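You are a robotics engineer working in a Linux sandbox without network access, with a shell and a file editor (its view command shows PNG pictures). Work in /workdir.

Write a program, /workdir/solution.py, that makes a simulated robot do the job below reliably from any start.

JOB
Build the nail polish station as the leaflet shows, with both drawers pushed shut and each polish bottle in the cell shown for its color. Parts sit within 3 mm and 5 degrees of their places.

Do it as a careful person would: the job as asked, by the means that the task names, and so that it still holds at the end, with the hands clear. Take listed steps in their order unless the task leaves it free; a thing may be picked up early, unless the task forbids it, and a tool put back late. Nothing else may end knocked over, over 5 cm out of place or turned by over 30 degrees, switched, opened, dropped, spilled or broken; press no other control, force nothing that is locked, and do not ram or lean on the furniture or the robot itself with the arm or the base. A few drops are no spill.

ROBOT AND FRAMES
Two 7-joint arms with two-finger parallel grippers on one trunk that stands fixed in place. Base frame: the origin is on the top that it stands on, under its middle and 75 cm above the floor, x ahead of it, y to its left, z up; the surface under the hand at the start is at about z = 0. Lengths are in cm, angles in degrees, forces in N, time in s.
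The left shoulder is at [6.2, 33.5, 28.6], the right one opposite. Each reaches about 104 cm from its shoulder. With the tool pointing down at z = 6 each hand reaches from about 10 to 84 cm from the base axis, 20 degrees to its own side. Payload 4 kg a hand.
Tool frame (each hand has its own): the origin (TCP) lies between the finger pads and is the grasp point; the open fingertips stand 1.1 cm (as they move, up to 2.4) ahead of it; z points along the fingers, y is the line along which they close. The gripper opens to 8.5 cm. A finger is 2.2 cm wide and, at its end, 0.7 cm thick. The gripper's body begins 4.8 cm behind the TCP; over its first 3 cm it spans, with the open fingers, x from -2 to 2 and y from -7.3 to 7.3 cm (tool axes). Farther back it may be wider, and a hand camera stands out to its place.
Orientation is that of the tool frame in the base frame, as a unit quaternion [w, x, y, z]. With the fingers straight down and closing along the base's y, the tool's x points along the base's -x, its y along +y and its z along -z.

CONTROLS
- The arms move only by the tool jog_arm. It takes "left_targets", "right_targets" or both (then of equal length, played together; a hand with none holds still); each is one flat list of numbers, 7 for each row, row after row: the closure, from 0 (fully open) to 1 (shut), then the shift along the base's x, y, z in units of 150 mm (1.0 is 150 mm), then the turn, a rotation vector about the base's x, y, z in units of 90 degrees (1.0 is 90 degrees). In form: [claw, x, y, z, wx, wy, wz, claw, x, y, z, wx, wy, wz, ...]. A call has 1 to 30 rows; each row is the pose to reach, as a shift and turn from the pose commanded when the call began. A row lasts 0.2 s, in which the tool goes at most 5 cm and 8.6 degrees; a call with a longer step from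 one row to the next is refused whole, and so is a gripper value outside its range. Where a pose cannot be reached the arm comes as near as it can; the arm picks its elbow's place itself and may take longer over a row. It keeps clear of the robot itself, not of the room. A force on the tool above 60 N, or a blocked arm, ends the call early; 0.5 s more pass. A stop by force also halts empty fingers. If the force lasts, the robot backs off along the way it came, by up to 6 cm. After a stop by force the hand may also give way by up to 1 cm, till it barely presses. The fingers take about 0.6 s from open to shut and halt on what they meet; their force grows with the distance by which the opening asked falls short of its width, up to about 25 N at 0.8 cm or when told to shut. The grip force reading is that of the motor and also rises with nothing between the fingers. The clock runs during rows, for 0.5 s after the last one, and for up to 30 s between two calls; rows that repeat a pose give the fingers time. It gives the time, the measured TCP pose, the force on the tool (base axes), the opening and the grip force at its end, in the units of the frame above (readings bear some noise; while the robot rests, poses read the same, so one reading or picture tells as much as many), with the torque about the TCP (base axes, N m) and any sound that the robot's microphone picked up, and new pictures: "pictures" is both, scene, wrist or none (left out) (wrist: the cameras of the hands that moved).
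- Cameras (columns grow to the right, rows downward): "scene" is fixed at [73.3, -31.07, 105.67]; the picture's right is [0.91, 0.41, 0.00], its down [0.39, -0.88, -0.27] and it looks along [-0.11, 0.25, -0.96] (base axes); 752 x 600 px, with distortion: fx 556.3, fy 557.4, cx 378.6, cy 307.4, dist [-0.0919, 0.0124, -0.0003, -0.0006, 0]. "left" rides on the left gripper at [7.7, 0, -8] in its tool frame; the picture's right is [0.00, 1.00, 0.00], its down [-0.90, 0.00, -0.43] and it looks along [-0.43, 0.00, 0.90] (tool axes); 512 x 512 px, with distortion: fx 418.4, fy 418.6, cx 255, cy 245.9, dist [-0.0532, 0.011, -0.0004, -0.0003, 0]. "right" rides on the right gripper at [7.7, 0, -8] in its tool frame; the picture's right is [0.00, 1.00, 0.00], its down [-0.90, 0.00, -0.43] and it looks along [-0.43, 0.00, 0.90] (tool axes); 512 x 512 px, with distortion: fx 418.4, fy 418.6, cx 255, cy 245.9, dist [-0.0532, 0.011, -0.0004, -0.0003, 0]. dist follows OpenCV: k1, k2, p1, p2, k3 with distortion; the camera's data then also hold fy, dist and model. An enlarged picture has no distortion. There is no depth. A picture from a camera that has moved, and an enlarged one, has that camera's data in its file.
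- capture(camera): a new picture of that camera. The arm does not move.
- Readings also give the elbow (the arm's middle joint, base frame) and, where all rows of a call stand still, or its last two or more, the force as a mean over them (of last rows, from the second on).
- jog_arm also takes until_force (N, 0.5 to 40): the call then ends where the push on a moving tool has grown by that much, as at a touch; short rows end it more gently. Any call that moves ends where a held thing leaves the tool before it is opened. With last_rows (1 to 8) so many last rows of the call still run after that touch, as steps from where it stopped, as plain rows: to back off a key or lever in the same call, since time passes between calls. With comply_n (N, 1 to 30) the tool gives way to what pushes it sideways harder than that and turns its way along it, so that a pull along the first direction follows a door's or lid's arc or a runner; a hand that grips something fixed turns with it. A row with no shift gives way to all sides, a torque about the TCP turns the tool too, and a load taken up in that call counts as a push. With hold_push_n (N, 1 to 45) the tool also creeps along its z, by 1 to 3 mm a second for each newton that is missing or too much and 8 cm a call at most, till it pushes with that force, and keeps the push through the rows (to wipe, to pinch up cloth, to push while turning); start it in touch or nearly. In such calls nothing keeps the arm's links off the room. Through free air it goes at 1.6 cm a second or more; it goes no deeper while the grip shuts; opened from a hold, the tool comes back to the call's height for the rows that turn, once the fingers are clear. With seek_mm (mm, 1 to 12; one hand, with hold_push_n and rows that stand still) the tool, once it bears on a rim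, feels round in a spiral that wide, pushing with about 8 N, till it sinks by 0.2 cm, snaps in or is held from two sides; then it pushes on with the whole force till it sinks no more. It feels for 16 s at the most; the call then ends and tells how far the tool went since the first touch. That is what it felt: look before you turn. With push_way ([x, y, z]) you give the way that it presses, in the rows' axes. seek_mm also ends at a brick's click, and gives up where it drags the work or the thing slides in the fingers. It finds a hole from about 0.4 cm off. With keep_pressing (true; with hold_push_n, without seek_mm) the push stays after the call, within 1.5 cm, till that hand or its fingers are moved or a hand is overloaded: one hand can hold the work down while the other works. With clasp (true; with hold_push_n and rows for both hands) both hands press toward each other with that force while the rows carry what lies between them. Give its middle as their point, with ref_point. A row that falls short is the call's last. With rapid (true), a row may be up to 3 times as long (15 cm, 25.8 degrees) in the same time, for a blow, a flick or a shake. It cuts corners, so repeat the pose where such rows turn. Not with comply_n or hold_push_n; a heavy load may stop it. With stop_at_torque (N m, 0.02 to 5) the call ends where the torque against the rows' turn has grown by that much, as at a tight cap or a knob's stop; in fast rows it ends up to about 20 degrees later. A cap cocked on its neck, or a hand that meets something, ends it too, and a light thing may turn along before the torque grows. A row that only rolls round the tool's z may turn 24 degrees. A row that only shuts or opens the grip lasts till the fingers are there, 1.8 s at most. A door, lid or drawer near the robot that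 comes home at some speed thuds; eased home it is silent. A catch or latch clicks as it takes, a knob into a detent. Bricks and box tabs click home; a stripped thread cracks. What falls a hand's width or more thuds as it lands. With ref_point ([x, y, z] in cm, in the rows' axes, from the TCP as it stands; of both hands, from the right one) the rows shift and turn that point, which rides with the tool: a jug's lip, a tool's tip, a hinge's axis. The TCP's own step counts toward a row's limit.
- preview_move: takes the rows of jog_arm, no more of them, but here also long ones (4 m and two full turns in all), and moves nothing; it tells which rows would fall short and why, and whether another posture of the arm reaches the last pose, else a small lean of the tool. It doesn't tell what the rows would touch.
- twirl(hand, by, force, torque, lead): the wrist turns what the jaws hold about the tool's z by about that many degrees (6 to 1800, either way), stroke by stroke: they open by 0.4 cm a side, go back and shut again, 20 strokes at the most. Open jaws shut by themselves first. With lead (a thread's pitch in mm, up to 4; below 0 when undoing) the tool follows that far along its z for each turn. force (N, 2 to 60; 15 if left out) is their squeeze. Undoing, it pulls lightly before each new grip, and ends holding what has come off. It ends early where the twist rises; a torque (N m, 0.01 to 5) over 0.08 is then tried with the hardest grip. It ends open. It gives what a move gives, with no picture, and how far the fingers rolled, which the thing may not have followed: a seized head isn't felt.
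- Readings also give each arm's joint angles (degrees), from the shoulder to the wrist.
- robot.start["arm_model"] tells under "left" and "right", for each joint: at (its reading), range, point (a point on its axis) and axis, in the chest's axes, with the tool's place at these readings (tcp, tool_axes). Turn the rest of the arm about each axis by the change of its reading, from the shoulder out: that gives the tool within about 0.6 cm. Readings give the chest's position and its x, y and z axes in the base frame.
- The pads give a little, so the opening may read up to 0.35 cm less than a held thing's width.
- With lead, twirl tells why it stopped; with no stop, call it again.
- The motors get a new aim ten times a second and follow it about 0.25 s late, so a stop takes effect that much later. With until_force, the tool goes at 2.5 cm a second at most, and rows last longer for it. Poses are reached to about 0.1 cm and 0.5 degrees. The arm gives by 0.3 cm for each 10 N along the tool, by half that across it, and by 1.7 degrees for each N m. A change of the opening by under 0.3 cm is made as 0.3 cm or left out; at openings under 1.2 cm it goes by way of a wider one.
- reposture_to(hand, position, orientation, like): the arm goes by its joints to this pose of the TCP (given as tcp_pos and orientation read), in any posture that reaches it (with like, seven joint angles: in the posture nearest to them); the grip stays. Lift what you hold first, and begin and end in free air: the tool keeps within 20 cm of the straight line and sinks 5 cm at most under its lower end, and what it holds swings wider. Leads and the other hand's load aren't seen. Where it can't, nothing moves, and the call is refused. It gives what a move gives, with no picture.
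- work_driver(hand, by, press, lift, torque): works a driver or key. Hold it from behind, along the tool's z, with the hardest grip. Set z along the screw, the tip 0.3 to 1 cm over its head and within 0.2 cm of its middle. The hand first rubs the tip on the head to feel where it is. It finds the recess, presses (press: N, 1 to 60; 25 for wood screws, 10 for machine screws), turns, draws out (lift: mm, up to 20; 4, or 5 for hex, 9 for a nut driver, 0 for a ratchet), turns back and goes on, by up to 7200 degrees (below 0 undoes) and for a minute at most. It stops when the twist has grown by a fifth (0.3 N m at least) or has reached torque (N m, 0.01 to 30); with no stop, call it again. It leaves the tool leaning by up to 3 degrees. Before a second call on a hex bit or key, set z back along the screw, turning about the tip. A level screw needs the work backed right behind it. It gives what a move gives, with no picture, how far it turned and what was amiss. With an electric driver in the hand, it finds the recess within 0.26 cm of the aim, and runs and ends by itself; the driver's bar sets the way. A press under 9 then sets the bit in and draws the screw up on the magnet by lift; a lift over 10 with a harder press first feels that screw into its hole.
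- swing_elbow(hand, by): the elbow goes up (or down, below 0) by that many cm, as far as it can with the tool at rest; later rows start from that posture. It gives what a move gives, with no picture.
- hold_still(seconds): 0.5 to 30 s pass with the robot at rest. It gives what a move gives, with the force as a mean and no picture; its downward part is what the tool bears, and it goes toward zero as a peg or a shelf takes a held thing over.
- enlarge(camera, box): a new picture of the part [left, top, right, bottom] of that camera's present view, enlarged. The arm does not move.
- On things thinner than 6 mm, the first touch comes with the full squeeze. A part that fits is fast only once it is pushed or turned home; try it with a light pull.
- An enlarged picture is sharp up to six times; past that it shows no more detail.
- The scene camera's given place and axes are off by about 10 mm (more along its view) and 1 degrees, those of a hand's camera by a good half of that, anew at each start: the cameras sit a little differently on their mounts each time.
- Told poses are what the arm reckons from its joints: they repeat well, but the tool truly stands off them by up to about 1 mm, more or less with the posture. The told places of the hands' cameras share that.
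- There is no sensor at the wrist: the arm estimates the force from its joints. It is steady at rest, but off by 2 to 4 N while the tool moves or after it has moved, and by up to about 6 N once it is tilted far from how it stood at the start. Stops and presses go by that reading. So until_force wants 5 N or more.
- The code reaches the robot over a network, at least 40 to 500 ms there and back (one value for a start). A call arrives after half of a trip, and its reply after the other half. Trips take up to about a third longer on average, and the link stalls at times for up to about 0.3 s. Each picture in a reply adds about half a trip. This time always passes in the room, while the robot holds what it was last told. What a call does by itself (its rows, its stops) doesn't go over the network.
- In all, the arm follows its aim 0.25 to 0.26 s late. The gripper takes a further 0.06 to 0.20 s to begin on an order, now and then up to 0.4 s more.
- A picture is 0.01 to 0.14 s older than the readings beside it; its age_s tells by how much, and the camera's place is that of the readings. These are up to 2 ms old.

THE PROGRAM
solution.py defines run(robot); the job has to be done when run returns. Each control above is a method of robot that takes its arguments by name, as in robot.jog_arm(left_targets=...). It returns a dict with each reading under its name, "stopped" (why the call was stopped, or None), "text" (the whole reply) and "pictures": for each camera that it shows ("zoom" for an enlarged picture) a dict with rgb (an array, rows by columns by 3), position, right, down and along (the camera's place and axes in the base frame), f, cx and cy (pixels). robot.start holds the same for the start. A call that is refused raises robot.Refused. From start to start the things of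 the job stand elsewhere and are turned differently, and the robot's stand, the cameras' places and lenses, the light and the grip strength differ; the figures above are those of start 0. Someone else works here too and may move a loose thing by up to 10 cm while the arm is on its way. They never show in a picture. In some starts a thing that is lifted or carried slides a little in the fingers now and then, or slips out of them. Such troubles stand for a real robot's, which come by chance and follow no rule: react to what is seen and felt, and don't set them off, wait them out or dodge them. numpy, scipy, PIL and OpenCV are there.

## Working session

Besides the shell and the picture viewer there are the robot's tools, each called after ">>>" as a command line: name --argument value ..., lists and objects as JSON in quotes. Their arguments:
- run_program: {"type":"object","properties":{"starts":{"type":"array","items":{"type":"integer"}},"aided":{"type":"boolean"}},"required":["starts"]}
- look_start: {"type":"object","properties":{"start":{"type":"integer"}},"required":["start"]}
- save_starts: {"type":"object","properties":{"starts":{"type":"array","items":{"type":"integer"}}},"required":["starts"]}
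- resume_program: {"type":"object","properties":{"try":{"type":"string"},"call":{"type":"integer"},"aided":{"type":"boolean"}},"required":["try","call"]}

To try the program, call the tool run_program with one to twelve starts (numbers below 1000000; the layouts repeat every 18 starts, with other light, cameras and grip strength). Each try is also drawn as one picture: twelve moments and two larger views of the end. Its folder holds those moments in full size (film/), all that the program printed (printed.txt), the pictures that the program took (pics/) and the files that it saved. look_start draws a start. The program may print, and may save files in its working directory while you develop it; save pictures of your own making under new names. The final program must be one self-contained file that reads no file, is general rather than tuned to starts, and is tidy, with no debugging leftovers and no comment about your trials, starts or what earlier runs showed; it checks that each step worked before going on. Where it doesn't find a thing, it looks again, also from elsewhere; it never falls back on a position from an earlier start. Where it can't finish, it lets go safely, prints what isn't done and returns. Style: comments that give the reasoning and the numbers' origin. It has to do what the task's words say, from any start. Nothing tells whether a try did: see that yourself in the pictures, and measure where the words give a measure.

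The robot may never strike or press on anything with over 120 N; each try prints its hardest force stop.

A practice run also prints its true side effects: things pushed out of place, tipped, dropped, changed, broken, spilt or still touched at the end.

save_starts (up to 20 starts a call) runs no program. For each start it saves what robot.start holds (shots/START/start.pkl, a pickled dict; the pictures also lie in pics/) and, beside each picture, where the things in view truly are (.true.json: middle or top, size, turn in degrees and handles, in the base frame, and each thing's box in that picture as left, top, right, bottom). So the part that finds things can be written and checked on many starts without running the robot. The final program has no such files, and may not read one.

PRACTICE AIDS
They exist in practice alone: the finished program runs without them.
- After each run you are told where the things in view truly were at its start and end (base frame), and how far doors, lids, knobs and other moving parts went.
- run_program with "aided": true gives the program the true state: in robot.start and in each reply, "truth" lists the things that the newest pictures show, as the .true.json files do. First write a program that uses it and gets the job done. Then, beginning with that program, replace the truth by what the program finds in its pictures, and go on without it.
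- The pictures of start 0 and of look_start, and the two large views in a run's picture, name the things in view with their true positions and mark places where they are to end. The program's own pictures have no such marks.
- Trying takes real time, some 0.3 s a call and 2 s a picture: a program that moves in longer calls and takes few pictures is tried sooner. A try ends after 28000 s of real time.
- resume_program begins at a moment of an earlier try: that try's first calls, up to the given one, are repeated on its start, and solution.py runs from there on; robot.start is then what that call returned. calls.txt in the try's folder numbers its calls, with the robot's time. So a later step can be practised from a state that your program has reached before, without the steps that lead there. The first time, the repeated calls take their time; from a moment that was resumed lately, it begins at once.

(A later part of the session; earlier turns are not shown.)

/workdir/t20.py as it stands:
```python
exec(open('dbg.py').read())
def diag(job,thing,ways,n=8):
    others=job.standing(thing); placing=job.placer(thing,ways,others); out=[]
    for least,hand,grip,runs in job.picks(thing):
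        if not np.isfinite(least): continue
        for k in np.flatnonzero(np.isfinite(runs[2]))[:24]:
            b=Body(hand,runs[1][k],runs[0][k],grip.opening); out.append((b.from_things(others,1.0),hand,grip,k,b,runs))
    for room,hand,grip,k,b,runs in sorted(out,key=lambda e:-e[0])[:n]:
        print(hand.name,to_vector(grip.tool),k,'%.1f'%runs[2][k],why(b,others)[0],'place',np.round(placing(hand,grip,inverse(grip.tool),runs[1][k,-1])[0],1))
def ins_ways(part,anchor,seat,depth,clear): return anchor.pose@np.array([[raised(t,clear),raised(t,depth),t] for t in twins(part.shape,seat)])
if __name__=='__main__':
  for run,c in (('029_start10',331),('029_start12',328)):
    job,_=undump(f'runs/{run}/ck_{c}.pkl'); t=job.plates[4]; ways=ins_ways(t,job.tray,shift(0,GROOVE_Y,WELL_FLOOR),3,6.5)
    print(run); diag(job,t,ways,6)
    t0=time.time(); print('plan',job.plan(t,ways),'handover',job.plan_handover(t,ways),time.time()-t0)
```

```bash
cd /workdir && cat src/k_mend.py src/l_build.py
```

```text
# --------------------------------------------------------------------------
# Sorting things out after a mishap, or when something is in the way.
# --------------------------------------------------------------------------

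class Mender(Handler):
    """Gets things back into a state from which the next step can be done."""

    def recover(self, afresh):
        """Get the hands clear, and find out anew where things are. afresh: also put down what they hold."""
        for hand in self.hands:
            if hand.held:
                hand.set_gap(0)
                if hand.gap < 0.15:     # the thinnest part reads 0.4
                    hand.held.pose = hand.tool @ hand.in_hand
                    hand.held.lose()
                    hand.held = None
            if hand.tool[2, 3] < 20:
                hand.line(raised(hand.tool, 8), 1.0)
        for hand in self.hands:
            if hand.held and (afresh or abs(hand.gap - hand.grip.width) > 0.6):
                self.lay_down(hand)
        for thing in [self.base] + [thing for thing in self.things if thing.lost]:
            self.locate(thing)

    def make_room(self, thing, ways):
        """Find a way round a thing that no single grip takes along the ways."""
        loose, hand = [other for other in self.loose() if other is not thing], self.hand_with(thing)
        plan = not hand and lean_of(thing.pose) < 30 and self.plan(thing, ways, loose)
        if not plan and thing.shape not in (TRAY, DRAWER):
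            if self.plan_handover(thing, ways):
                return self.hand_over(thing, ways)
            plan = not hand and self.plan_handover(thing, ways, loose)
        if plan:        # it would work but for some loose thing
            self.put_aside(self.most_in_way(thing, ways[0], [plan.pick, plan.place])[1])
        elif hand:
            self.lay_down(hand)
            self.locate(thing)
        elif thing.shape not in PLATES or any(self.holds(thing, self.standing(thing))):
            self.put_aside(thing)
        elif not (self.use_another(thing) or self.lies_open(thing) and self.shove(thing) or self.stand_up(thing)):
            thing.lose()
            raise Trouble(f'the fingers cannot get at the {thing.name}')

    def most_in_way(self, thing, poses, bodies):
        """The loose thing that leaves the least room to a thing at these poses and to the arm: that room, and it."""
        swept = np.concatenate([apply(pose, box_points(thing.shape.boxes, 0.8)) for pose in poses])
        rooms = [(min(box_distance(swept, other.pose, other.shape.boxes).min(), *(body.from_things([other]) for body in bodies)), other)
                 for other in self.loose() if other is not thing]
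        return min(rooms, key=lambda entry: entry[0], default=(np.inf, None))

    def put_aside(self, thing):
        """Move a thing to a free spot."""
        if thing.shape is BOTTLE and lean_of(thing.pose) > 45:
            rests = [np.eye(4)] + [lying(-1.6, 0, 0, 0) @ turn('z', roll) for roll in (0, 180)]
        elif thing.shape in PLATES:
            rests = [shift(0, 0, thing.shape.size[1] / 2 + 0.3) @ turn('x', roll) @ shift(*-thing.shape.middle) for roll in (90, -90)]
        else:
            rests = [np.eye(4)]
        self.set_down(thing, [spot @ turn('z', spin) @ rest for spot in self.free_spots(thing)
                              for spin in range(0, 360, 30) for rest in rests])

    def use_another(self, plate):
        """Let a plate of the same kind from the rack take a fallen one's turn, which leaves more room round it."""
        for other in self.rack.riders:
            if other.shape is plate.shape and not plate.holder and any(self.holds(other, self.standing(other))):
                i, j = self.plates.index(plate), self.plates.index(other)
                self.plates[i], self.plates[j] = other, plate
                return True
        return False

    def stand_up(self, plate):
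        """Tip a leaning plate back onto its foot, with an open finger under its raised edge. False if that can't be."""
        length, thickness, _ = plate.shape.size
        face = plate.pose[:3, 1] * np.sign(plate.pose[2, 1])
        frame = shift(*plate.middle[:2]) @ turn('z', np.degrees(np.arctan2(face[1], face[0])))      # x points to the foot
        corners = apply(inverse(frame), plate.corners)
        (x, _, z), foot = corners[np.argsort(corners[:, 0])[:2]].mean(axis=0), corners[:, 0].max() - thickness
        if z < corners[:, 2].min() + 1.2:
            return False
        # The pad leans back like a plough, so the edge rides up it. It rises over what the plate rests on.
        stages = [shift(x - 0.7, 0, z + 7), shift(x - 0.7, 0, z - 0.6), shift(x + 0.1, 0, z - 0.25), shift(x + 1.1, 0, z + 0.5),
                  shift(foot, 0, z + 0.5)]
        ploughs = [(backed(shift(0, y) @ turn('y', -lean) @ shift(FULL_GAP / 2) @ turn('z', flip) @ DOWN, fingertip(FULL_GAP)),
                    abs(y) / 5 + (30 - lean) / 8)
                   for y in (0, 0.6 - length / 2, length / 2 - 0.6) for lean in (30, 20, 10) for flip in (-90, 90)]
        runs = np.array([[frame @ stage @ plough for stage in stages] for plough, _ in ploughs])
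        others = [other for other in self.standing(plate) if other.shape not in (SHORT_DIVIDER, LONG_DIVIDER)]
        found = self.best_run(runs, FULL_GAP, others, np.array([cost for _, cost in ploughs]))
        TRACE('stand', plate, [], found and found[1])  # DEV
        if not found:
            return False
        hand, (above, *poses) = found[0], runs[found[1]]
        hand.set_gap(FULL_GAP)
        self.travel(hand, above)
        seen = plate.pose
        self.refit(hand, plate)     # the hand's own camera tells best where its fingers have to go
        for pose in poses:
            stopped = hand.line(shift(*(plate.pose - seen)[:3] @ np.r_[plate.shape.middle, 1]) @ pose, 0.5, until_force=TOUCH)
            TRACE('plough', plate, [self.picture(hand)], stopped and stopped[:20], hand.reading('wrist_force'))  # DEV
            if stopped:
                break
        hand.nudge(HOVER * UP - frame[:3, 0], 0.8)
        self.locate(plate)
        return True

    def shove(self, plate):
        """Slide a fallen plate out from between its neighbours, to where it can be pinched. False if that can't be."""
        start, others = plate.pose, self.standing(plate, *self.loose())
        outline = apply(start, box_points(plate.shape.boxes, 0.8))

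        def rooms(step):
            return np.array([box_distance(outline + step, other.pose, other.shape.boxes).min() for other in others])

        # The shut fingertips push with their narrow side or with their back.
        pushes = [backed(turn('y', lean) @ shift(-half) @ turn('z', spin + flip) @ DOWN, fingertip(0))
                  for lean in (0, -15, 10) for spin, half in ((0, 1.1), (90, 0.65)) for flip in (0, 180)]
        for distance, quarter in itertools.product((3, 4, 5, 7, 10), range(4)):
            frame = shift(*plate.middle[:2], self.floor_at(*plate.middle[:2])) @ turn('z', yaw_of(start) + 90 * quarter)
            rear, step = apply(inverse(frame), outline)[:, 0].min(), distance * frame[:3, 0]
            # It may rub along what it leans on, but must not run into anything.
            if any(np.any(rooms(share * step) < np.minimum(rooms(0) - 0.3, 0.2)) for share in (0.25, 0.5, 0.75, 1)):
                continue
            plate.pose = shift(*step) @ start
            hold = self.within_table(plate.middle) > 1.5 and next(self.holds(plate, others), None)
            plate.pose = start
            stages = [shift(rear - 0.6, 0, 8), shift(rear - 0.6, 0, 0.7), shift(rear + distance, 0, 0.7)]
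            runs = np.array([[frame @ stage @ push for stage in stages] for push in pushes])
            if found := hold and self.best_run(runs, 0.0, others):
                break
        else:
            return False
        hand, (above, behind, end) = found[0], runs[found[1]]
        room, other = self.most_in_way(plate, between(start, shift(*step) @ start, 2), [found[2], hold[-1]])
        TRACE('shove', plate, [], hand.name, distance, quarter, found[1], room)  # DEV
        if room < 0.3:
            self.put_aside(other)
            return self.shove(plate)
        hand.set_gap(0)
        self.travel(hand, above)
        hand.line(behind, 1.0, until_force=TOUCH)
        # The plate may be only 4 mm thick, so the fingertips feel for the ground and go just over it.
        hand.nudge((0, 0, -1.1), 0.1, until_force=TOUCH)
        hand.nudge((0, 0, 0.15))
        hand.nudge(end[:3, 3] - behind[:3, 3], 0.5, until_force=TOUCH)
        hand.nudge(HOVER * UP - frame[:3, 0], 1.5)
        plate.pose = shift(*step) @ start
        self.locate(plate)
        return True


# --------------------------------------------------------------------------
# The leaflet's steps.
# --------------------------------------------------------------------------

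SLOT_FLOOR = 0.8
# The middle panel goes in first: the base can be dragged by it.
PANEL_SEATS = {side: shift(*SHORT_SLOTS[k], SLOT_FLOOR) @ turn('z', 90)
               for side, k in (('middle', 1), ('left', 0), ('right', 2))}
TRAY_SEAT = shift(0, 0.6, 5.8)
DRAWER_SEATS = [shift(x, 0.26, BASE_TOP) for x in (-4.4, 4.4)]
CELLS = {colour: shift(x, y, WELL_FLOOR)
         for y, row in ((1.1, ('teal', 'blue', 'purple', 'pink')), (-3.1, ('red', 'orange', 'yellow', 'green')))
         for colour, x in zip(row, (-6.35, -2.1, 2.1, 6.35))}
MIRROR_SEAT = shift(0, MIRROR_SLOT_Y, 1.5)


def drawn_out(seat, by):
    """A drawer drawn out, its front raised so that its back edge rides on the base and clears the tray."""
    return seat @ shift(0, 5 - by, 0) @ turn('x', -1.5) @ shift(0, -5, 0)


def is_shut(drawer):
    return any(drawer.seat is seat for seat in DRAWER_SEATS)


def drawer_way(seat):
    """From over the tray's height down to the opening, and in till the hand nears the tray."""
    return np.array([[raised(drawn_out(seat, 11.3), 9.5), drawn_out(seat, 11.3), drawn_out(seat, 5.7)]])


class Builder(Mender):
    """Does the leaflet's steps in their order."""

    def __init__(self, robot):
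        super().__init__(robot)
        self.dragged = self.cleared = self.inspected = False

    def steps(self):
        """For each step: what it is, whether it is done, and the function that does it."""
        def put(what, part, anchor, seat, depth, clear):
            return what, part.holder is anchor, functools.partial(self.insert, part, anchor, seat, depth, clear)

        yield 'finding the parts', self.surveyed, self.survey
        if not self.surveyed:
            return
        base, tray, plates = self.base, self.tray, self.plates
        in_base, in_well = BASE_TOP - SLOT_FLOOR, TRAY_TOP - WELL_FLOOR
        # The last figure lifts each part over all that is in the station by then.
        for (side, seat), panel in zip(PANEL_SEATS.items(), plates):
            yield put(f'the {side} panel', panel, base, seat, in_base, 6.5)
            if side == 'middle':
                yield 'room for the drawers', self.dragged, functools.partial(self.drag_base, panel)
                yield 'room round the base', self.cleared, self.clear_round_base
        yield put('the long panel', plates[3], base, shift(0, LONG_SLOT_Y, SLOT_FLOOR), in_base, 6.5)
        yield put('the tray', tray, base, TRAY_SEAT, 0.4, 4.5)
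        for count, which in enumerate(('first', 'second')):
            yield f'the {which} drawer', sum(map(is_shut, self.drawers)) > count, self.next_drawer
        yield put('the long divider', plates[4], tray, shift(0, GROOVE_Y, WELL_FLOOR), in_well, 6.5)
        for side, divider, x in zip(('left', 'middle', 'right'), plates[5:], GROOVES_X):
            yield put(f'the {side} divider', divider, tray, shift(x, GROOVE_Y, WELL_FLOOR) @ turn('z', 90), in_well, 6.5)
        for colour, cell in CELLS.items():
            yield put(f'the {colour} bottle', self.bottles[colour], tray, cell, in_well, 8.5)
        yield put('the mirror', plates[8], tray, MIRROR_SEAT, TRAY_TOP - MIRROR_SEAT[2, 3], 8.0)
        yield 'the last look', self.inspected, self.inspect

    def undone(self):
        return [(what, step) for what, done, step in self.steps() if not done]

    def build(self):
        """Always do the first step that isn't done, till all are or one has failed too often."""
        mishap, mishaps, streak = None, collections.Counter(), 0
        while self.undone():
            what, _ = self.undone()[0]
            if mishaps[what] == (10 if self.surveyed else 3):
                return
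            try:
                if isinstance(mishap, NoGrip):
                    self.make_room(mishap.thing, mishap.ways)
                elif mishap and self.surveyed:
                    self.recover(afresh=streak % 3 == 0)
                _, step = self.undone()[0]      # putting things right may have changed what it takes
                step()
                mishap, streak = None, 0
                checkpoint(self, what)  # DEV
            except Trouble as trouble:
                print(f'{what}: {trouble}')
                TRACE('trouble', None, [self.picture()], str(trouble), things=self.things[-1:])  # DEV
                checkpoint(self, 'trouble')  # DEV
                mishap, streak = trouble, streak + 1 if any(hand.held for hand in self.hands) else 0
                mishaps[what] += 1

    def inspect(self):
        """Look at the finished station from the front. What is not in its place after all is done again."""
        self.locate(self.base)
        parts = [thing for thing in self.things if self.in_station(thing)]
        points = apply(self.base.pose, box_points(STATION.boxes, 4))
        views = [self.close_up(None, points)]
        for hand in sorted(self.hands, key=lambda hand: hand.side * self.base.pose[1, 1]):
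            if self.go_and_see(hand, self.viewpoints(hand, points, (35, 50), (34, 40), [self.body(self.other(hand))],
                                                     lambda eye: unit(self.base.middle - eye) @ self.base.pose[:3, 1], parts)):
                views.insert(0, self.picture(hand))
                break
        self.fit_anchor(views, self.base)
        TRACE('inspect', self.base, views, *['%s %.2f/%d' % (part.name.split()[-1][:3], *support(views[0], part, self.things, 0.1)) for part in parts])  # DEV
        for drawer in self.drawers:
            seat = drawer.seat
            drawer.sit_in(None)
            drawer.believe(drawer.pose, (0.05, 0.5, 0.05, 0.2, 0.2, 0.2))
            share = track(views[:1], drawer, [(moves(y=(3, 0.1)), 0.1)], self.things)
            out = (inverse(self.base.pose @ seat) @ drawer.pose)[1, 3]
            TRACE('drawer', drawer, [], out, share, [brass(view, drawer.pose) for view in views])  # DEV
            drawer.sit_in(self.base, seat)
        TRACE('colours', None, [], [[self.colour_share(view, bottle) for view in views] for bottle in self.bottles.values()])  # DEV
        self.inspected = True

    def finish(self):
        """Leave nothing in the fingers, and the hands clear."""
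        for hand in self.hands:
            try:
                if hand.held:
                    self.lay_down(hand)
                self.park(hand)
            except Trouble as trouble:
                print(trouble)

    def clear_round_base(self):
        """Move away the bottles that the finished station would shield from the hands."""
        fixed = [thing for thing in self.things if thing.shape in (RACK, MAT, LEAFLET, BASKET, MIRROR)]
        for bottle in self.bottles.values():
            if (box_distance(bottle.middle, self.base.pose, BASE.boxes) < 12
                    and not any(self.holds(bottle, fixed + [Thing('station', STATION, self.base.pose)]))):
                self.put_aside(bottle)
        self.cleared = True

    def drag_base(self, panel):
        """If something stands where the drawers have to go in, drag the base by a panel to where nothing does."""
        def meets(pose, boxes, thing, margin):
            points = apply(thing.pose, box_points(thing.shape.boxes, 2))
            return box_distance(points, pose, boxes).min() < margin

        start, near = self.base.pose, [thing for thing in self.standing(self.base, panel)
                                       if np.linalg.norm(thing.middle - self.base.middle) < thing.radius + 35]
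        stay = [thing for thing in near if thing not in self.plates[:4] and thing.shape not in (TRAY, DRAWER)]
        options = []
        for move in moves(x=(12, 2), y=(12, 2), rz=(30, 10)):
            distance, angle = apart(np.eye(4), move)
            # The pads are too narrow to turn the base on the spot, but it turns readily while it slides.
            if angle <= 3 * distance:
                options.append((distance + angle / 5, start @ move))
        least, way = np.inf, None
        for effort, pose in sorted(options, key=lambda option: option[0]):
            if effort >= least:
                break
            # Moving a bottle away counts as much as a short drag.
            cost = effort + sum(3 if thing.shape is BOTTLE else np.inf for thing in stay if meets(pose, LANES, thing, 0.2))
            if cost < least and effort < 1:
                least = cost
            elif cost < least and self.within_table(pose[:3, 3]) > 8:
                poses = between(start, pose, 2)
                if (not any(meets(step, BASE.boxes, thing, 1.0) for step in poses[1:] for thing in near)
                        and self.plan_drag(panel, poses @ panel.seat)):
                    least, way = cost, poses @ panel.seat
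        TRACE('drag', panel, [], least)  # DEV
        if way is None:
            self.dragged = True
            return
        seat = panel.seat
        plan = self.grasp(panel, None, way, self.plan_drag)
        self.watch(plan, panel, way)
        stopped = plan.hand.line(way[-1] @ plan.grip.tool, 0.6, until_force=25)     # it slides at 10 to 20 N
        TRACE('dragged', panel, [], to_vector(inverse(way[0]) @ way[-1]), plan.hand.reading('wrist_force'), stopped)  # DEV
        self.let_go(plan.hand, plan.grip.opening)
        self.base.pose = levelled(panel.pose @ inverse(seat), 0)
        self.verify(plan.hand, panel, self.base, seat)
        if stopped:
            raise Trouble('the base met something as it was dragged')
        self.dragged = True

    def plan_drag(self, panel, way):
        """The best Plan to take a panel where it stands, and lead it along the way. None if there is none."""
        # Held right down at the base, the panel isn't levered out of its slot.
        grips = plate_grips(panel.shape, (0, -1.5, 1.5), 3.7)
        if apart(panel.pose, way[0])[0] > 1:
            raise Trouble('the base has moved')
        tools = np.array([[backed(way[0] @ grip.tool, HOVER), *(way @ grip.tool), backed(way[-1] @ grip.tool, RETREAT)]
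                          for grip in grips])
        found = self.best_run(tools, grips[0].opening, self.standing(panel), np.array([grip.cost for grip in grips]))
        return found and Plan(found[0], grips[found[1]], panel.pose, 0, found[2], found[2], 0.0)

    def next_drawer(self):
        """Put in whichever drawer is easiest, into whichever opening is free, and push it shut."""
        seated = [drawer for drawer in self.drawers if drawer.holder]
        if all(map(is_shut, seated)):
            seats = [seat for seat in DRAWER_SEATS if all(drawer.seat[0, 3] * seat[0, 3] < 0 for drawer in seated)]
            drawers = [drawer for drawer in self.drawers if self.hand_with(drawer)] or \
                      [drawer for drawer in self.drawers if not drawer.holder]

            def cost(pair):
                plan = self.plan(pair[0], self.base.pose @ drawer_way(pair[1]))
                return plan.cost if plan else np.inf
            self.slide_in(*min(itertools.product(drawers, seats), key=cost))
        self.push_shut(next(drawer for drawer in self.drawers if drawer.holder and not is_shut(drawer)))

    def slide_in(self, drawer, seat):
        """Set a drawer into its opening, far enough for it to rest there."""
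        plan, way = self.bring(drawer, self.base, drawer_way(seat))
        hand, (_, before, within) = plan.hand, way
        self.carry(hand, raised(self.base.pose @ before, 0.5))
        for attempt, aside in enumerate((0, 0, 0.15, -0.15, 0.3, -0.3)):      # the opening leaves 0.1 a side
            self.measure(hand, self.base, [self.third_view(plan, self.base, way)] if attempt == 1 else [])
            # Aimed a hair low, its back edge is sure to lie on the base.
            aim, out = shift(aside, 0, -0.08), None
            self.carry(hand, self.base.pose @ aim @ before)
            try:
                out = self.feel_in(hand, seat, aim @ drawn_out(seat, 8.3))      # 1.3 cm in between the panels
                if out > -8.9:
                    out = self.feel_in(hand, seat, aim @ within)
            finally:
                if out is None or out < -7:     # it must not stay half under the tray
                    self.carry(hand, raised(self.base.pose @ before, 0.3), 0.5)
            if out >= -7:
                self.let_go(hand, hand.grip.opening)
                return drawer.sit_in(self.base, seat @ shift(0, out))
        raise Trouble('the drawer does not go in')

    def feel_in(self, hand, seat, goal):
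        """Slide the held drawer toward a pose in the base, till it meets something. Returns its y from the seat."""
        way = inverse(self.base.pose) @ hand.tool @ hand.in_hand
        stopped = hand.nudge(self.base.pose[:3, 1] * (goal[1, 3] - way[1, 3]), 0.3, until_force=TOUCH)
        self.measure(hand, self.base)
        TRACE('enter', hand.held, [], to_vector(inverse(self.base.pose @ goal) @ hand.held.pose), hand.reading('wrist_force'), stopped)  # DEV
        return (inverse(self.base.pose @ seat) @ hand.held.pose)[1, 3]

    def push_shut(self, drawer):
        """Push on a drawer's knob with the edge of the shut fingers."""
        seat = min(DRAWER_SEATS, key=lambda seat: apart(seat, drawer.seat)[0])
        out = (inverse(seat) @ drawer.seat)[1, 3]
        # The hand is wider than the fingers, so it leans out to keep off the tray.
        pushes = [backed(shift(0, -6.5, 1.5) @ turn('z', -90) @ turn('y', lean) @ shift(1.1) @ turn('z', flip) @ DOWN,
                         fingertip(0)) for lean in (10, 20, 30) for flip in (0, 180)]
        stages = [shift(0, out - 1.2, 7), shift(0, out - 1.2), shift(0, 0.35)]
        runs = np.array([[seat @ stage @ push for stage in stages] for push in pushes])
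        found = self.best_run(self.base.pose @ runs, 0.0, self.standing(drawer))
        if not found:
            raise Trouble('no hand can get at the knob of the drawer')
        hand, index, _ = found
        above, behind, shut = runs[index]
        hand.set_gap(0)
        self.travel(hand, self.base.pose @ above)
        self.move(hand, self.base.pose @ behind, 1.5)
        # Aimed well past shut, the push ends by touch. Much more force than that would shove the station.
        stopped = hand.line(self.base.pose @ shift(0, 0.5) @ shut, 0.5, until_force=TOUCH)
        reached = hand.tool @ inverse(pushes[index])    # the drawer is at least this far in
        TRACE('pushed', drawer, [], to_vector(inverse(self.base.pose @ shut) @ hand.tool), hand.reading('wrist_force'), stopped)  # DEV
        self.move(hand, self.base.pose @ seat @ shift(0, -3, 3) @ pushes[index], 1.5)
        hand.set_gap(FULL_GAP)
        drawer.seat = seat.copy()
        views = self.both_views(hand, [self.base])
        self.fit_anchor(views, self.base)
        # Measured against the station as it stands now, since a drawer that jams takes the station along.
        out = (inverse(self.base.pose @ seat) @ reached)[1, 3]
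        TRACE('shut', drawer, views, out, brass(views[0], self.base.pose @ seat), things=[self.base])  # DEV
        if out < -0.45 or brass(views[0], self.base.pose @ seat) < 0.2:
            drawer.seat = seat @ shift(0, min(out, 0) - 1)
            raise Trouble('the drawer is not shut yet')
        drawer.seat = seat


def run(robot):
    builder = Builder(robot)
    JOB.append(builder)  # DEV
    try:
        builder.build()
    finally:
        builder.finish()
    if undone := builder.undone():
        print('Not done:', ', '.join(what for what, _ in undone))
```

```bash
cd /workdir && ls runs | grep 032 | tr '\n' ' '; echo; for d in runs/032*; do echo "== $d"; grep -E " (inspect|drawer|colours) " $d/trace.txt | grep -E "^[0-9 .]*(inspect|drawer |colours)" | cut -c1-420; done 2>/dev/null | head -80; head -5 runs/032_start18/trace.txt; cat devtail.py
```

```text
032_start18 032_start20 032_start21 032_start23 032_start24 032_start25 032_start28 032_start29 032_start30 032_start31 032_start32 032_start33 
== runs/032_start18
== runs/032_start20
== runs/032_start21
== runs/032_start23
== runs/032_start24
== runs/032_start25
== runs/032_start28
== runs/032_start29
== runs/032_start30
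== runs/032_start31
== runs/032_start32
== runs/032_start33
1 c8 t21 settle base 1.0 644
2 c18 t57 seen base 1.0
3 c18 t57 seen base 0.98
4 c18 t57 seen base 1.0
5 c18 t57 seen base 1.0
# ---- development only ----
import pickle, time, os
np.set_printoptions(precision=2,suppress=True,linewidth=250,formatter={'float':lambda x:('%.2f'%x).rstrip('0').rstrip('.')})
CALLS=[0]; LOG=[]
_call=Link.call
def _counted(self,name,**k):
    r=_call(self,name,**k); CALLS[0]+=1; return r
Link.call=_counted
def _ls(self): return {k:(v if k!='readings' else {a:b for a,b in v.items() if a!='pictures'}) for k,v in self.__dict__.items() if k!='robot'}
Link.__getstate__=_ls
import io
class _P(pickle.Pickler):
    def reducer_override(self,o):
        if type(o).__name__ in globals() and globals()[type(o).__name__] is type(o) and type(o).__module__==Shape.__module__ and not isinstance(o,BaseException):
            st=o.__getstate__() if type(o) is Link else dict(o.__dict__)
            if type(o) is View: st.pop('smooth',None)
            if isinstance(o,Shape):
                for n,v in globals().items():
                    if v is o: return (eval,(n,))
            return (eval,('object.__new__(%s)'%type(o).__name__,),st)
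        return NotImplemented
def dump(o,name):
    with open(name,'wb') as f: _P(f).dump(o)
class _U(pickle.Unpickler):
    def find_class(self,m,n):
        if n=='eval': return lambda s: eval(s,globals())
        return super().find_class(m,n)
def undump(name):
    with open(name,'rb') as f: o=_U(f).load()
    if isinstance(o,tuple) and hasattr(o[0],'things'):
        if hasattr(o[0],'full_rack'):
            for t in o[0].things: t.seat=t.__dict__.pop('pose'); t.holder=None; t.riders=[]
            for t in getattr(o[0],'plates',[]): t.sit_in(o[0].rack)
            del o[0].full_rack
        o[0].trunk=o[0].things[:3]
        for t in o[0].things: t.__dict__.setdefault('last',NOWHERE)
        for t in getattr(o[0],'drawers',[]):
            for s in DRAWER_SEATS:
                if t.holder and np.array_equal(t.seat,s): t.seat=s
        for h in o[0].hands:
            if not hasattr(h,'aimed'): h.aimed=h.told
            if not hasattr(h,'bent'): h.posture,h.bent=np.zeros(7),h.mount
        for v in getattr(o[0],'lenses',{}).values(): wake(v)
    return o
def wake(v):
    if not hasattr(v,'smooth'): v.smooth=cv2.GaussianBlur(v.rgb.astype(np.float32),(0,0),0.7)
    return v
def checkpoint(job,label=''):
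    dump((job,CALLS[0]),'ck_%d.pkl'%CALLS[0]); TRACE('CK',None,[],label)
def resume(robot,path):
    job,CALLS[0]=undump(path); job.link.robot=robot; job.link.readings.update(robot.start); return job
def overlay(view,things,others=(),scale=1):
    wake(view)
    im=cv2.resize(view.rgb,None,fx=scale,fy=scale,interpolation=cv2.INTER_CUBIC) if scale!=1 else view.rgb.copy()
    for t in things:
        own,px,n,pol=seen_edges(view,t,others)
        if len(own)<1: continue
        off,c=find_edges(view,px,n,pol,3)
        for p,o,cc in zip(px,off,c):
            col=(0,255,0) if abs(o)<1.5 and cc>MIN_CONTRAST else (255,0,0)
            cv2.circle(im,tuple(np.round(((p+.5)*scale-.5)*16).astype(int).tolist()),12,col,-1,cv2.LINE_AA,4)
    return im
def strip(ims,name,n=4):
    h=max(i.shape[0] for i in ims); w=max(i.shape[1] for i in ims); n=min(n,len(ims))
    o=np.zeros(((len(ims)+n-1)//n*h,n*w,3),np.uint8)
    for k,i in enumerate(ims): o[k//n*h:k//n*h+i.shape[0],k%n*w:k%n*w+i.shape[1]]=i
    cv2.imwrite(name,o[...,::-1])
def true_pose(t):
    return shift(t['centre'][0],t['centre'][1],t['foot_top_z'][0])@turn('z',t['yaw'])
NT=[0]; QUIET=set()
def TRACE(tag,thing,views,*vals,things=None):
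    NT[0]+=1; os.makedirs('tr',exist_ok=True)
    with open('trace.txt','a') as f: print(NT[0],'c%d'%CALLS[0],'t%d'%(JOB[0].link.readings['time_s'] if JOB else 0),tag,thing.name if thing else '',*[np.round(v,2) if not isinstance(v,(str,type(None),bool,np.bool_)) else v for v in vals],file=f)
    if views and JOB: strip([overlay(v,things or [thing],JOB[0].things) for v in views],'tr/%03d_%s.jpg'%(NT[0],tag),3)
JOB=[]
FULL_RACK=None
def against_truth(job,tr):
    names={'station base':[job.base],'bamboo tray':[job.tray],'small drawer':job.drawers,'polish bottle':list(job.bottles.values()),'long panel':job.plates[3:4]}
    out=[]
    for t in tr:
        if t['name'] in names:
            m=min(names[t['name']],key=lambda x:np.linalg.norm(x.middle-t['centre']))
            d=m.middle-t['centre']; e='%s %.1f'%(m.name[:3],np.linalg.norm(d))
            if t['name']!='polish bottle': e+='/%.0f'%((yaw_of(m.pose)-t['yaw']+180)%360-180)
            if abs(lean_of(m.pose)-t['tilt'])>2.5: e+=' tilt %.0f/%.0f'%(lean_of(m.pose),t['tilt'])
            out.append(e)
    return ', '.join(out)
FUMBLES=set()
def FUMBLE(job,hand):
    t=hand.held
    if t.name in FUMBLES and not getattr(t,'fumbled',0):
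        t.fumbled=1; hand.set_gap(hand.grip.width+0.6); raise Trouble('(dropped)')
_run=run
def go_on(job):
    t0=time.time(); job.build(); job.finish(); u=job.undone(); print('FAILED '+u[0][0] if u else 'DONE','real',round(time.time()-t0),'cpu',round(time.process_time()))
```

```bash
cd /workdir && cat runs/032_start28/printed.txt | cut -c1-300; grep -n -i "force" runs/032_start28/calls.txt | head; head -3 runs/032_start28/calls.txt; cat dv.py dbg.py t25.py
```

```text
the second drawer: no grip on the drawer suits both where it is and where it goes
the orange bottle: no grip on the orange bottle suits both where it is and where it goes
DONE real 1997 cpu 245
1 1.0 s jog_arm
2 2.4 s jog_arm
3 8.6 s reposture_to
# offline: sources + devtail in one namespace
import glob, sys
for _f in sorted(glob.glob('/workdir/src/[a-z]_*.py'))+['/workdir/devtail.py']: exec(compile(open(_f).read(),_f,'exec'))
def TRACE(*a,**k): pass
import json
from PIL import Image
def pic(run,name,mount=None,cast=1.0):
    d=json.load(open(f'runs/{run}/pics/{name}.json')); d['rgb']=np.array(Image.open(f'runs/{run}/pics/{name}.png'))[...,:3]
    return View(d,mount or Estimate(np.eye(4),(1,1,2,1,1,1)),cast)
exec(open('dv.py').read())
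def why(body,things):
    points,radii=body.points(0.6,10); n=len(points)//len(body.tools); out=[]
    k=np.argmin(points[:,2]-radii); out.append(((points[:,2]-radii)[k],'table',k))
    for t in things:
        d=box_distance(points,t.pose,t.shape.boxes)-radii; k=d.argmin(); out.append((d[k],t.name,k))
    return ['%s %.2f pose%d at %s'%(nm,d,k//n,np.round(apply(inverse(body.tools[k//n]),points[k]),1)) for d,nm,k in sorted(out)[:2]]
exec(open('t20.py').read().split("if __name__")[0])
job,_=undump('runs/032_start21/ck_571.pkl'); t=job.bottles['orange']
print(to_vector(t.pose),lean_of(t.pose))
ways=ins_ways(t,job.tray,CELLS['orange'],3,8.5)
p=job.plan_handover(t,ways); print(p and (p.hand.name,to_vector(p.start@p.grip.tool)))
hand=p.hand; target=backed(p.start@p.grip.tool,HOVER)
for h in job.hands: h.link.readings[h.name+'_finger_gap']=p.grip.opening
print('target',to_vector(target),hand.chain.solve(target),'now',hand.joints,'other',to_vector(job.other(hand).tool))
job,_=undump('runs/032_start21/ck_574.pkl'); hand=job.hands[1]
(last,),_=hand.chain.solve(target); things=job.standing(); other=job.body(job.other(hand))
inward = unit(hand.chain.shoulder[:2] - target[:2, 3])
for height in (14,20,26,33,40):
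  for drawn in (0,6,12,-8):
    poses = between(target, shift(*drawn * inward, height - target[2, 3]) @ target, 2.5)
    path, spares = hand.chain.solve(poses, last); body = job.body(hand, path[1:], poses[1:])
    print(height,drawn,spares[1:].min().round(1),why(body,things)[0],body.from_body(other).round(1))
print('---33')
job,_=undump('runs/032_start33/'+sorted(os.listdir('runs/032_start33'),key=lambda f:int(f[3:-4]) if f.startswith('ck_') else 0)[-1])
drawer=next(d for d in job.drawers if not is_shut(d)); self=job
seat = min(DRAWER_SEATS, key=lambda seat: apart(seat, drawer.seat)[0]); out = (inverse(seat) @ drawer.seat)[1, 3]; print(out)
pushes = [backed(shift(0, -6.5, 1.5) @ turn('z', -90) @ turn('y', lean) @ shift(1.1) @ turn('z', flip) @ DOWN, fingertip(0)) for lean in (10, 20, 30) for flip in (0, 180)]
stages = [shift(0, out - 1.2, 7), shift(0, out - 1.2), shift(0, 0.35)]
runs = self.base.pose @np.array([[seat @ stage @ push for stage in stages] for push in pushes])
for h in job.hands:
    j,c=job.postures(h,runs); print(h.name,c)
    for k in np.flatnonzero(np.isfinite(c)): print(why(Body(h,j[k],runs[k],0.0),job.standing(drawer)))
```

```bash
cd /workdir && for s in 18 20 24 25 28 30 31 32; do echo "== $s"; tail -8 runs/032_start$s/trace.txt | grep -E " (inspect|drawer drawer|colours) " | cut -d' ' -f4- | tr -d '\n' | cut -c1-640; echo; done; grep -n -B3 -A3 "trouble" runs/032_start28/trace.txt | cut -c1-200 | head -40; grep -iE "bump|stop|force" runs/032_start28/trace.txt | cut -c1-220 | head -20
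```

```text
== 18

== 20

== 24

== 25

== 28

== 30

== 31

== 32

199-199 c232 t422 pushed drawer [-0.3 0.05 -0.06 -0.23 -0.34 -0.26] [1.2 1.9 -0.7] stopped in row 16 (left hand): the force on the tool changed by as much as was asked; the commanded pose now lies on 
200-200 c236 t425 shut drawer 0.17 0.81
201-201 c236 t425 CK  the first drawer
202:202 c237 t425 trouble  no grip on the drawer suits both where it is and where it goes
203:203 c237 t425 CK  trouble
204-204 c237 t425 plan purple bottle right [-1.57 0 2 0 90 0] 3.19
205-205 c243 t441 bottle purple bottle 0.0 0.73 0.42
206-206 c243 t441 bottle purple bottle 90.0 0.76 0.77
--
521-521 c602 t1012 confirm tray [0.99 0.99] [512 901]
522-522 c602 t1012 confirm red bottle [1 1] [85 82]
523-523 c602 t1012 CK  the red bottle
524:524 c603 t1012 trouble  no grip on the orange bottle suits both where it is and where it goes
525:525 c603 t1012 CK  trouble
526-526 c603 t1012 plan orange bottle right [-1.47 0 1.46 0 70 0] 3.6
527-527 c608 t1038 bottle orange bottle 0.0 0.7 0.46
528-528 c608 t1038 bottle orange bottle 90.0 0.72 0.95
199 c232 t422 pushed drawer [-0.3 0.05 -0.06 -0.23 -0.34 -0.26] [1.2 1.9 -0.7] stopped in row 16 (left hand): the force on the tool changed by as much as was asked; the commanded pose now lies on the row's line, as far a
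```

```bash
cd /workdir && cat t20.py ed.py; ls runs/032_start28 | grep -v ck_
```

```text
exec(open('dbg.py').read())
def diag(job,thing,ways,n=8):
    others=job.standing(thing); placing=job.placer(thing,ways,others); out=[]
    for least,hand,grip,runs in job.picks(thing):
        if not np.isfinite(least): continue
        for k in np.flatnonzero(np.isfinite(runs[2]))[:24]:
            b=Body(hand,runs[1][k],runs[0][k],grip.opening); out.append((b.from_things(others,1.0),hand,grip,k,b,runs))
    for room,hand,grip,k,b,runs in sorted(out,key=lambda e:-e[0])[:n]:
        print(hand.name,to_vector(grip.tool),k,'%.1f'%runs[2][k],why(b,others)[0],'place',np.round(placing(hand,grip,inverse(grip.tool),runs[1][k,-1])[0],1))
def ins_ways(part,anchor,seat,depth,clear): return anchor.pose@np.array([[raised(t,clear),raised(t,depth),t] for t in twins(part.shape,seat)])
if __name__=='__main__':
  for run,c in (('029_start10',331),('029_start12',328)):
    job,_=undump(f'runs/{run}/ck_{c}.pkl'); t=job.plates[4]; ways=ins_ways(t,job.tray,shift(0,GROOVE_Y,WELL_FLOOR),3,6.5)
    print(run); diag(job,t,ways,6)
    t0=time.time(); print('plan',job.plan(t,ways),'handover',job.plan_handover(t,ways),time.time()-t0)
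def sub(f,a,b):
    f='/workdir/src/'+f if '/' not in f else f
    s=open(f).read(); assert s.count(a)==1,(f,a[:60],s.count(a)); open(f,'w').write(s.replace(a,b))
def between_marks(f,a,b,new):
    f='/workdir/src/'+f if '/' not in f else f
    s=open(f).read(); assert s.count(a)==1,(f,a,s.count(a)); i=s.index(a); j=s.index(b,i) if b else len(s); open(f,'w').write(s[:i]+new+s[j:])
calls.txt
film
film.png
pics
printed.txt
solution.py
tr
trace.txt
```

```bash
cd /workdir && for s in 18 20 24 25 28 30 31 32; do echo "== $s"; grep -E "t[0-9]+ (inspect|drawer|colours) " runs/032_start$s/trace.txt -A1 | grep -vE " CK " | cut -d' ' -f4- | tr -d '\n' | cut -c1-640; echo; done; tail -3 runs/032_start18/trace.txt | cut -c1-200; diff -q src src_032; diff <(cat src/*.py) <(head -2749 runs/032_start18/solution.py) | head -20
```

```text
== 18
inspect base bas 0.88/1376 pan 0.00/0 pan 1.00/10 pan 0.60/10 pan 0.00/0 div 1.00/27 div 1.00/18 div 1.00/24 div 1.00/31 mir 1.00/181 tra 0.98/1132 dra 0.39/56 dra 0.47/57 bot 0.95/76 bot 0.96/77 bot 0.96/82 bot 1.00/83 bot 1.00/45 bot 0.91/54 bot 0.95/59 bot 0.97/63drawer drawer 2.93 0.5 [0.47 0.08]drawer drawer -0.02 0.46 [0.91 0]colours  [[0.83 0.91]

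== 20
inspect base bas 0.79/1263 pan 0.27/11 pan 1.00/12 pan 0.00/12 pan 0.00/0 div 1.00/11 div 1.00/22 div 1.00/17 div 1.00/20 mir 0.77/144 tra 0.92/994 dra 0.39/56 dra 0.63/57 bot 0.96/74 bot 0.93/74 bot 0.97/73 bot 0.66/70 bot 0.93/42 bot 0.92/48 bot 0.93/46 bot 0.96/48drawer drawer 0.2 0.79 [0.98 1]drawer drawer 0.08 0.6 [1 1]colours  [[0.87 0.96]

== 24
inspect base bas 0.88/1298 pan 1.00/11 pan 1.00/11 pan 1.00/11 pan 0.00/0 div 1.00/23 div 1.00/19 div 1.00/23 div 1.00/21 mir 0.97/146 tra 0.92/1034 dra 0.37/57 dra 0.60/57 bot 0.41/73 bot 0.95/77 bot 0.97/77 bot 0.97/73 bot 0.80/51 bot 0.84/56 bot 0.93/46 bot 1.00/48drawer drawer -0.2 0.71 [0.99 0.8]drawer drawer -0.12 0.71 [0.99 0.83]colours  [[0.88 0.96]

== 25
inspect base bas 0.85/1338 pan 0.00/12 pan 0.50/18 pan 0.83/12 pan 0.00/0 div 1.00/14 div 0.90/21 div 1.00/12 div 1.00/8 mir 0.89/171 tra 0.88/1035 dra 0.61/57 dra 0.60/57 bot 0.85/75 bot 0.91/70 bot 0.66/71 bot 0.96/70 bot 0.91/45 bot 0.96/47 bot 0.98/44 bot 0.43/46drawer drawer -0.03 0.56 [0.93 0.9]drawer drawer -0.02 0.51 [0.96 0.92]colours  [[0.88 0.87]

== 28
inspect base bas 0.90/1295 pan 0.90/10 pan 1.00/11 pan 1.00/11 pan 0.00/0 div 1.00/17 div 1.00/21 div 1.00/19 div 1.00/24 mir 0.92/144 tra 0.93/1031 dra 0.58/57 dra 0.71/56 bot 0.81/70 bot 0.85/73 bot 0.94/77 bot 0.86/77 bot 1.00/48 bot 0.94/51 bot 1.00/55 bot 0.96/55drawer drawer 0.01 0.58 [1 1]drawer drawer -0.0 0.75 [0.99 0.98]colours  [[0.88 0.78]

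== 30
inspect base bas 0.86/1374 pan 0.00/0 pan 1.00/11 pan 1.00/11 pan 0.00/0 div 1.00/31 div 1.00/20 div 1.00/39 div 1.00/33 mir 0.92/159 tra 0.93/1126 dra 0.47/57 dra 0.71/56 bot 0.95/75 bot 0.94/78 bot 0.68/82 bot 0.90/83 bot 0.98/52 bot 0.92/52 bot 0.79/61 bot 0.96/55drawer drawer 0.06 0.49 [0.98 0.73]drawer drawer -0.04 0.68 [0.98 0.91]colours  [[0.82 0.91]

== 31
inspect base bas 0.87/1289 pan 0.00/5 pan 1.00/12 pan 1.00/12 pan 0.00/0 div 1.00/14 div 1.00/28 div 1.00/30 div 1.00/18 mir 0.85/143 tra 0.93/1026 dra 0.20/56 dra 0.26/57 bot 0.96/70 bot 0.77/70 bot 0.95/74 bot 0.89/72 bot 0.96/49 bot 0.98/50 bot 0.84/50 bot 0.91/43drawer drawer 0.25 0.7 [0.98 0.82]drawer drawer 0.22 0.54 [0.99 0.82]colours  [[0.81 0.91]

== 32
inspect base bas 0.89/1347 pan 0.00/11 pan 1.00/11 pan 0.00/11 pan 0.00/0 div 1.00/21 div 1.00/15 div 1.00/24 div 1.00/29 mir 0.79/179 tra 0.93/1083 dra 0.65/57 dra 0.62/56 bot 0.92/72 bot 0.97/74 bot 0.99/79 bot 0.92/79 bot 0.98/51 bot 0.84/50 bot 0.90/50 bot 1.00/58drawer drawer -0.12 0.76 [1 0.98]drawer drawer -0.11 0.73 [0.99 0.94]colours  [[0.88 0.78]

 [nan 0.83]
 [nan 0.87]]
579 c691 t1575 CK  the last look
```

```bash
cd /workdir && sed -n 204,235p runs/032_start28/trace.txt | cut -c1-200; sed -n 524,560p runs/032_start28/trace.txt | cut -c1-200
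```

```text
204 c237 t425 plan purple bottle right [-1.57 0 2 0 90 0] 3.19
205 c243 t441 bottle purple bottle 0.0 0.73 0.42
206 c243 t441 bottle purple bottle 90.0 0.76 0.77
207 c243 t441 refit purple bottle True
208 c243 t441 approach purple bottle 0.12 1.76
209 c245 t443 bottle purple bottle 0.0 0.6 0.44
210 c245 t443 bottle purple bottle 90.0 0.62 0.8
211 c245 t443 refit purple bottle True
212 c245 t443 approach purple bottle 0.15 0.7
213 c247 t446 grip purple bottle 3.28 3.4
214 c252 t454 measure purple bottle [-0.07 -0 0.01 0.04 -0.87 -0.11] [-0.23 -0.13 -0.05 0.1 -0.12 -0.05]
215 c252 t454 confirm purple bottle [0.99 0.99] [99 88]
216 c253 t456 CK  over purple bottle
217 c256 t457 measure purple bottle [-0.09 -0 0.07 0.06 -0.95 0.14] [-0.02 -0.03 -0.01 0.06 -0.03 -0.02]
218 c256 t457 confirm purple bottle [0.98 1] [100 89]
219 c257 t460 lower purple bottle 0.0 -0.22 [0.8 0.1 2.9] None
220 c260 t463 bottle purple bottle 0.0 0.79 0.37
221 c260 t463 bottle purple bottle 90.0 0.88 0.77
222 c260 t463 refit purple bottle True
223 c260 t463 plan drawer left [-3.8 -2.9 3.92 127.28 127.28 -0] 0.23
224 c268 t477 settle drawer 1.0 325
225 c268 t477 approach drawer 0.32 0.94
226 c270 t479 settle drawer 1.0 225
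227 c270 t479 approach drawer 0.59 4.06
228 c272 t482 grip drawer 0.41 0.4
229 c280 t494 measure drawer [-0.07 0.01 0.23 0.4 -3.87 -0] [-0.1 -0.05 0.04 0.09 -0.05 -0.19]
230 c280 t494 confirm drawer [1 0.86] [114 251]
231 c280 t494 confirm base [0.97 0.96] [71 691]
232 c281 t497 CK  over drawer
233 c284 t499 measure drawer [-0.08 -0 0.06 0.14 -4.04 0.02] [-0.07 -0 0.11 -0.03 -0.06 0.01]
234 c284 t499 confirm drawer [0.88 0.85] [112 173]
235 c284 t499 confirm base [0.8 0.93] [55 692]
524 c603 t1012 trouble  no grip on the orange bottle suits both where it is and where it goes
525 c603 t1012 CK  trouble
526 c603 t1012 plan orange bottle right [-1.47 0 1.46 0 70 0] 3.6
527 c608 t1038 bottle orange bottle 0.0 0.7 0.46
528 c608 t1038 bottle orange bottle 90.0 0.72 0.95
529 c608 t1038 refit orange bottle True
530 c608 t1038 approach orange bottle 0.28 2.48
531 c610 t1040 bottle orange bottle 0.0 0.45 0.4
532 c610 t1040 bottle orange bottle 90.0 0.58 0.98
533 c610 t1040 refit orange bottle True
534 c610 t1040 approach orange bottle 0.23 2.86
535 c612 t1044 grip orange bottle 3.28 3.4
536 c613 t1046 meeting orange bottle [39 -2.81 25.93 -94.15 94.15 49.01] [-0 0 7.3 0 180 0]
537 c619 t1056 measure orange bottle [0.04 -0.01 0.04 -0.07 -0.42 -0.16] [-0.13 -0.03 -0.19 0.06 -0.1 -0.01]
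538 c619 t1056 confirm orange bottle [0.99 1] [90 84]
539 c623 t1058 measure orange bottle [0.04 -0.01 0.04 -0.14 -0.47 -0.33] [-0.16 -0.04 -0.15 0.01 -0.09 -0.01]
540 c623 t1058 confirm orange bottle [0.99 0.99] [89 89]
541 c627 t1063 meet orange bottle [0.03 0.02 0.09 -0.06 -0.02 0.05] [-0.2 3 1.1]
542 c628 t1064 grip orange bottle 1.48 1.45
543 c637 t1084 measure orange bottle [0.06 0 -0.29 -0.63 -0.57 -0.13] [-0.18 0.01 -0.04 -0.02 -0.17 0.19]
544 c637 t1084 confirm orange bottle [0.97 0.81] [77 98]
545 c637 t1084 confirm tray [0.93 0.84] [938 968]
546 c638 t1088 CK  over orange bottle
547 c641 t1090 measure orange bottle [0.11 -0 -0.34 -0.57 -0.88 -0.04] [-0.02 -0.03 -0.08 0.03 0.02 0.05]
548 c641 t1090 confirm orange bottle [0.99 0.9] [78 80]
549 c641 t1090 confirm tray [0.94 0.83] [761 893]
550 c643 t1097 lower orange bottle 0.0 -0.04 [0.7 0.8 2.5] None
551 c645 t1097 measure orange bottle [0.07 -0 -0.29 -0.56 -1.04 0] [-0.03 -0.03 -0.03 -0.02 -0.02 0.01]
552 c645 t1097 confirm orange bottle [1 1] [31 31]
553 c645 t1097 confirm tray [0.9 0.81] [526 847]
554 c645 t1097 home orange bottle 0.07 -0.06 [-0.06 -0.02 -0.06 -0.25 -0.01 -0.02]
555 c649 t1103 verify orange bottle 0.14 0.0 [-0.14 -0.01 0 -0.06 0.11 0.03]
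556 c649 t1103 confirm tray [0.95 0.85] [930 916]
557 c649 t1103 confirm orange bottle [0.99 0.99] [69 71]
558 c649 t1103 CK  the orange bottle
559 c649 t1103 plan yellow bottle right [0.62 0 7.22 -0 -165 -0] 1.52
560 c656 t1119 bottle yellow bottle 0.0 0.91 0.72
```

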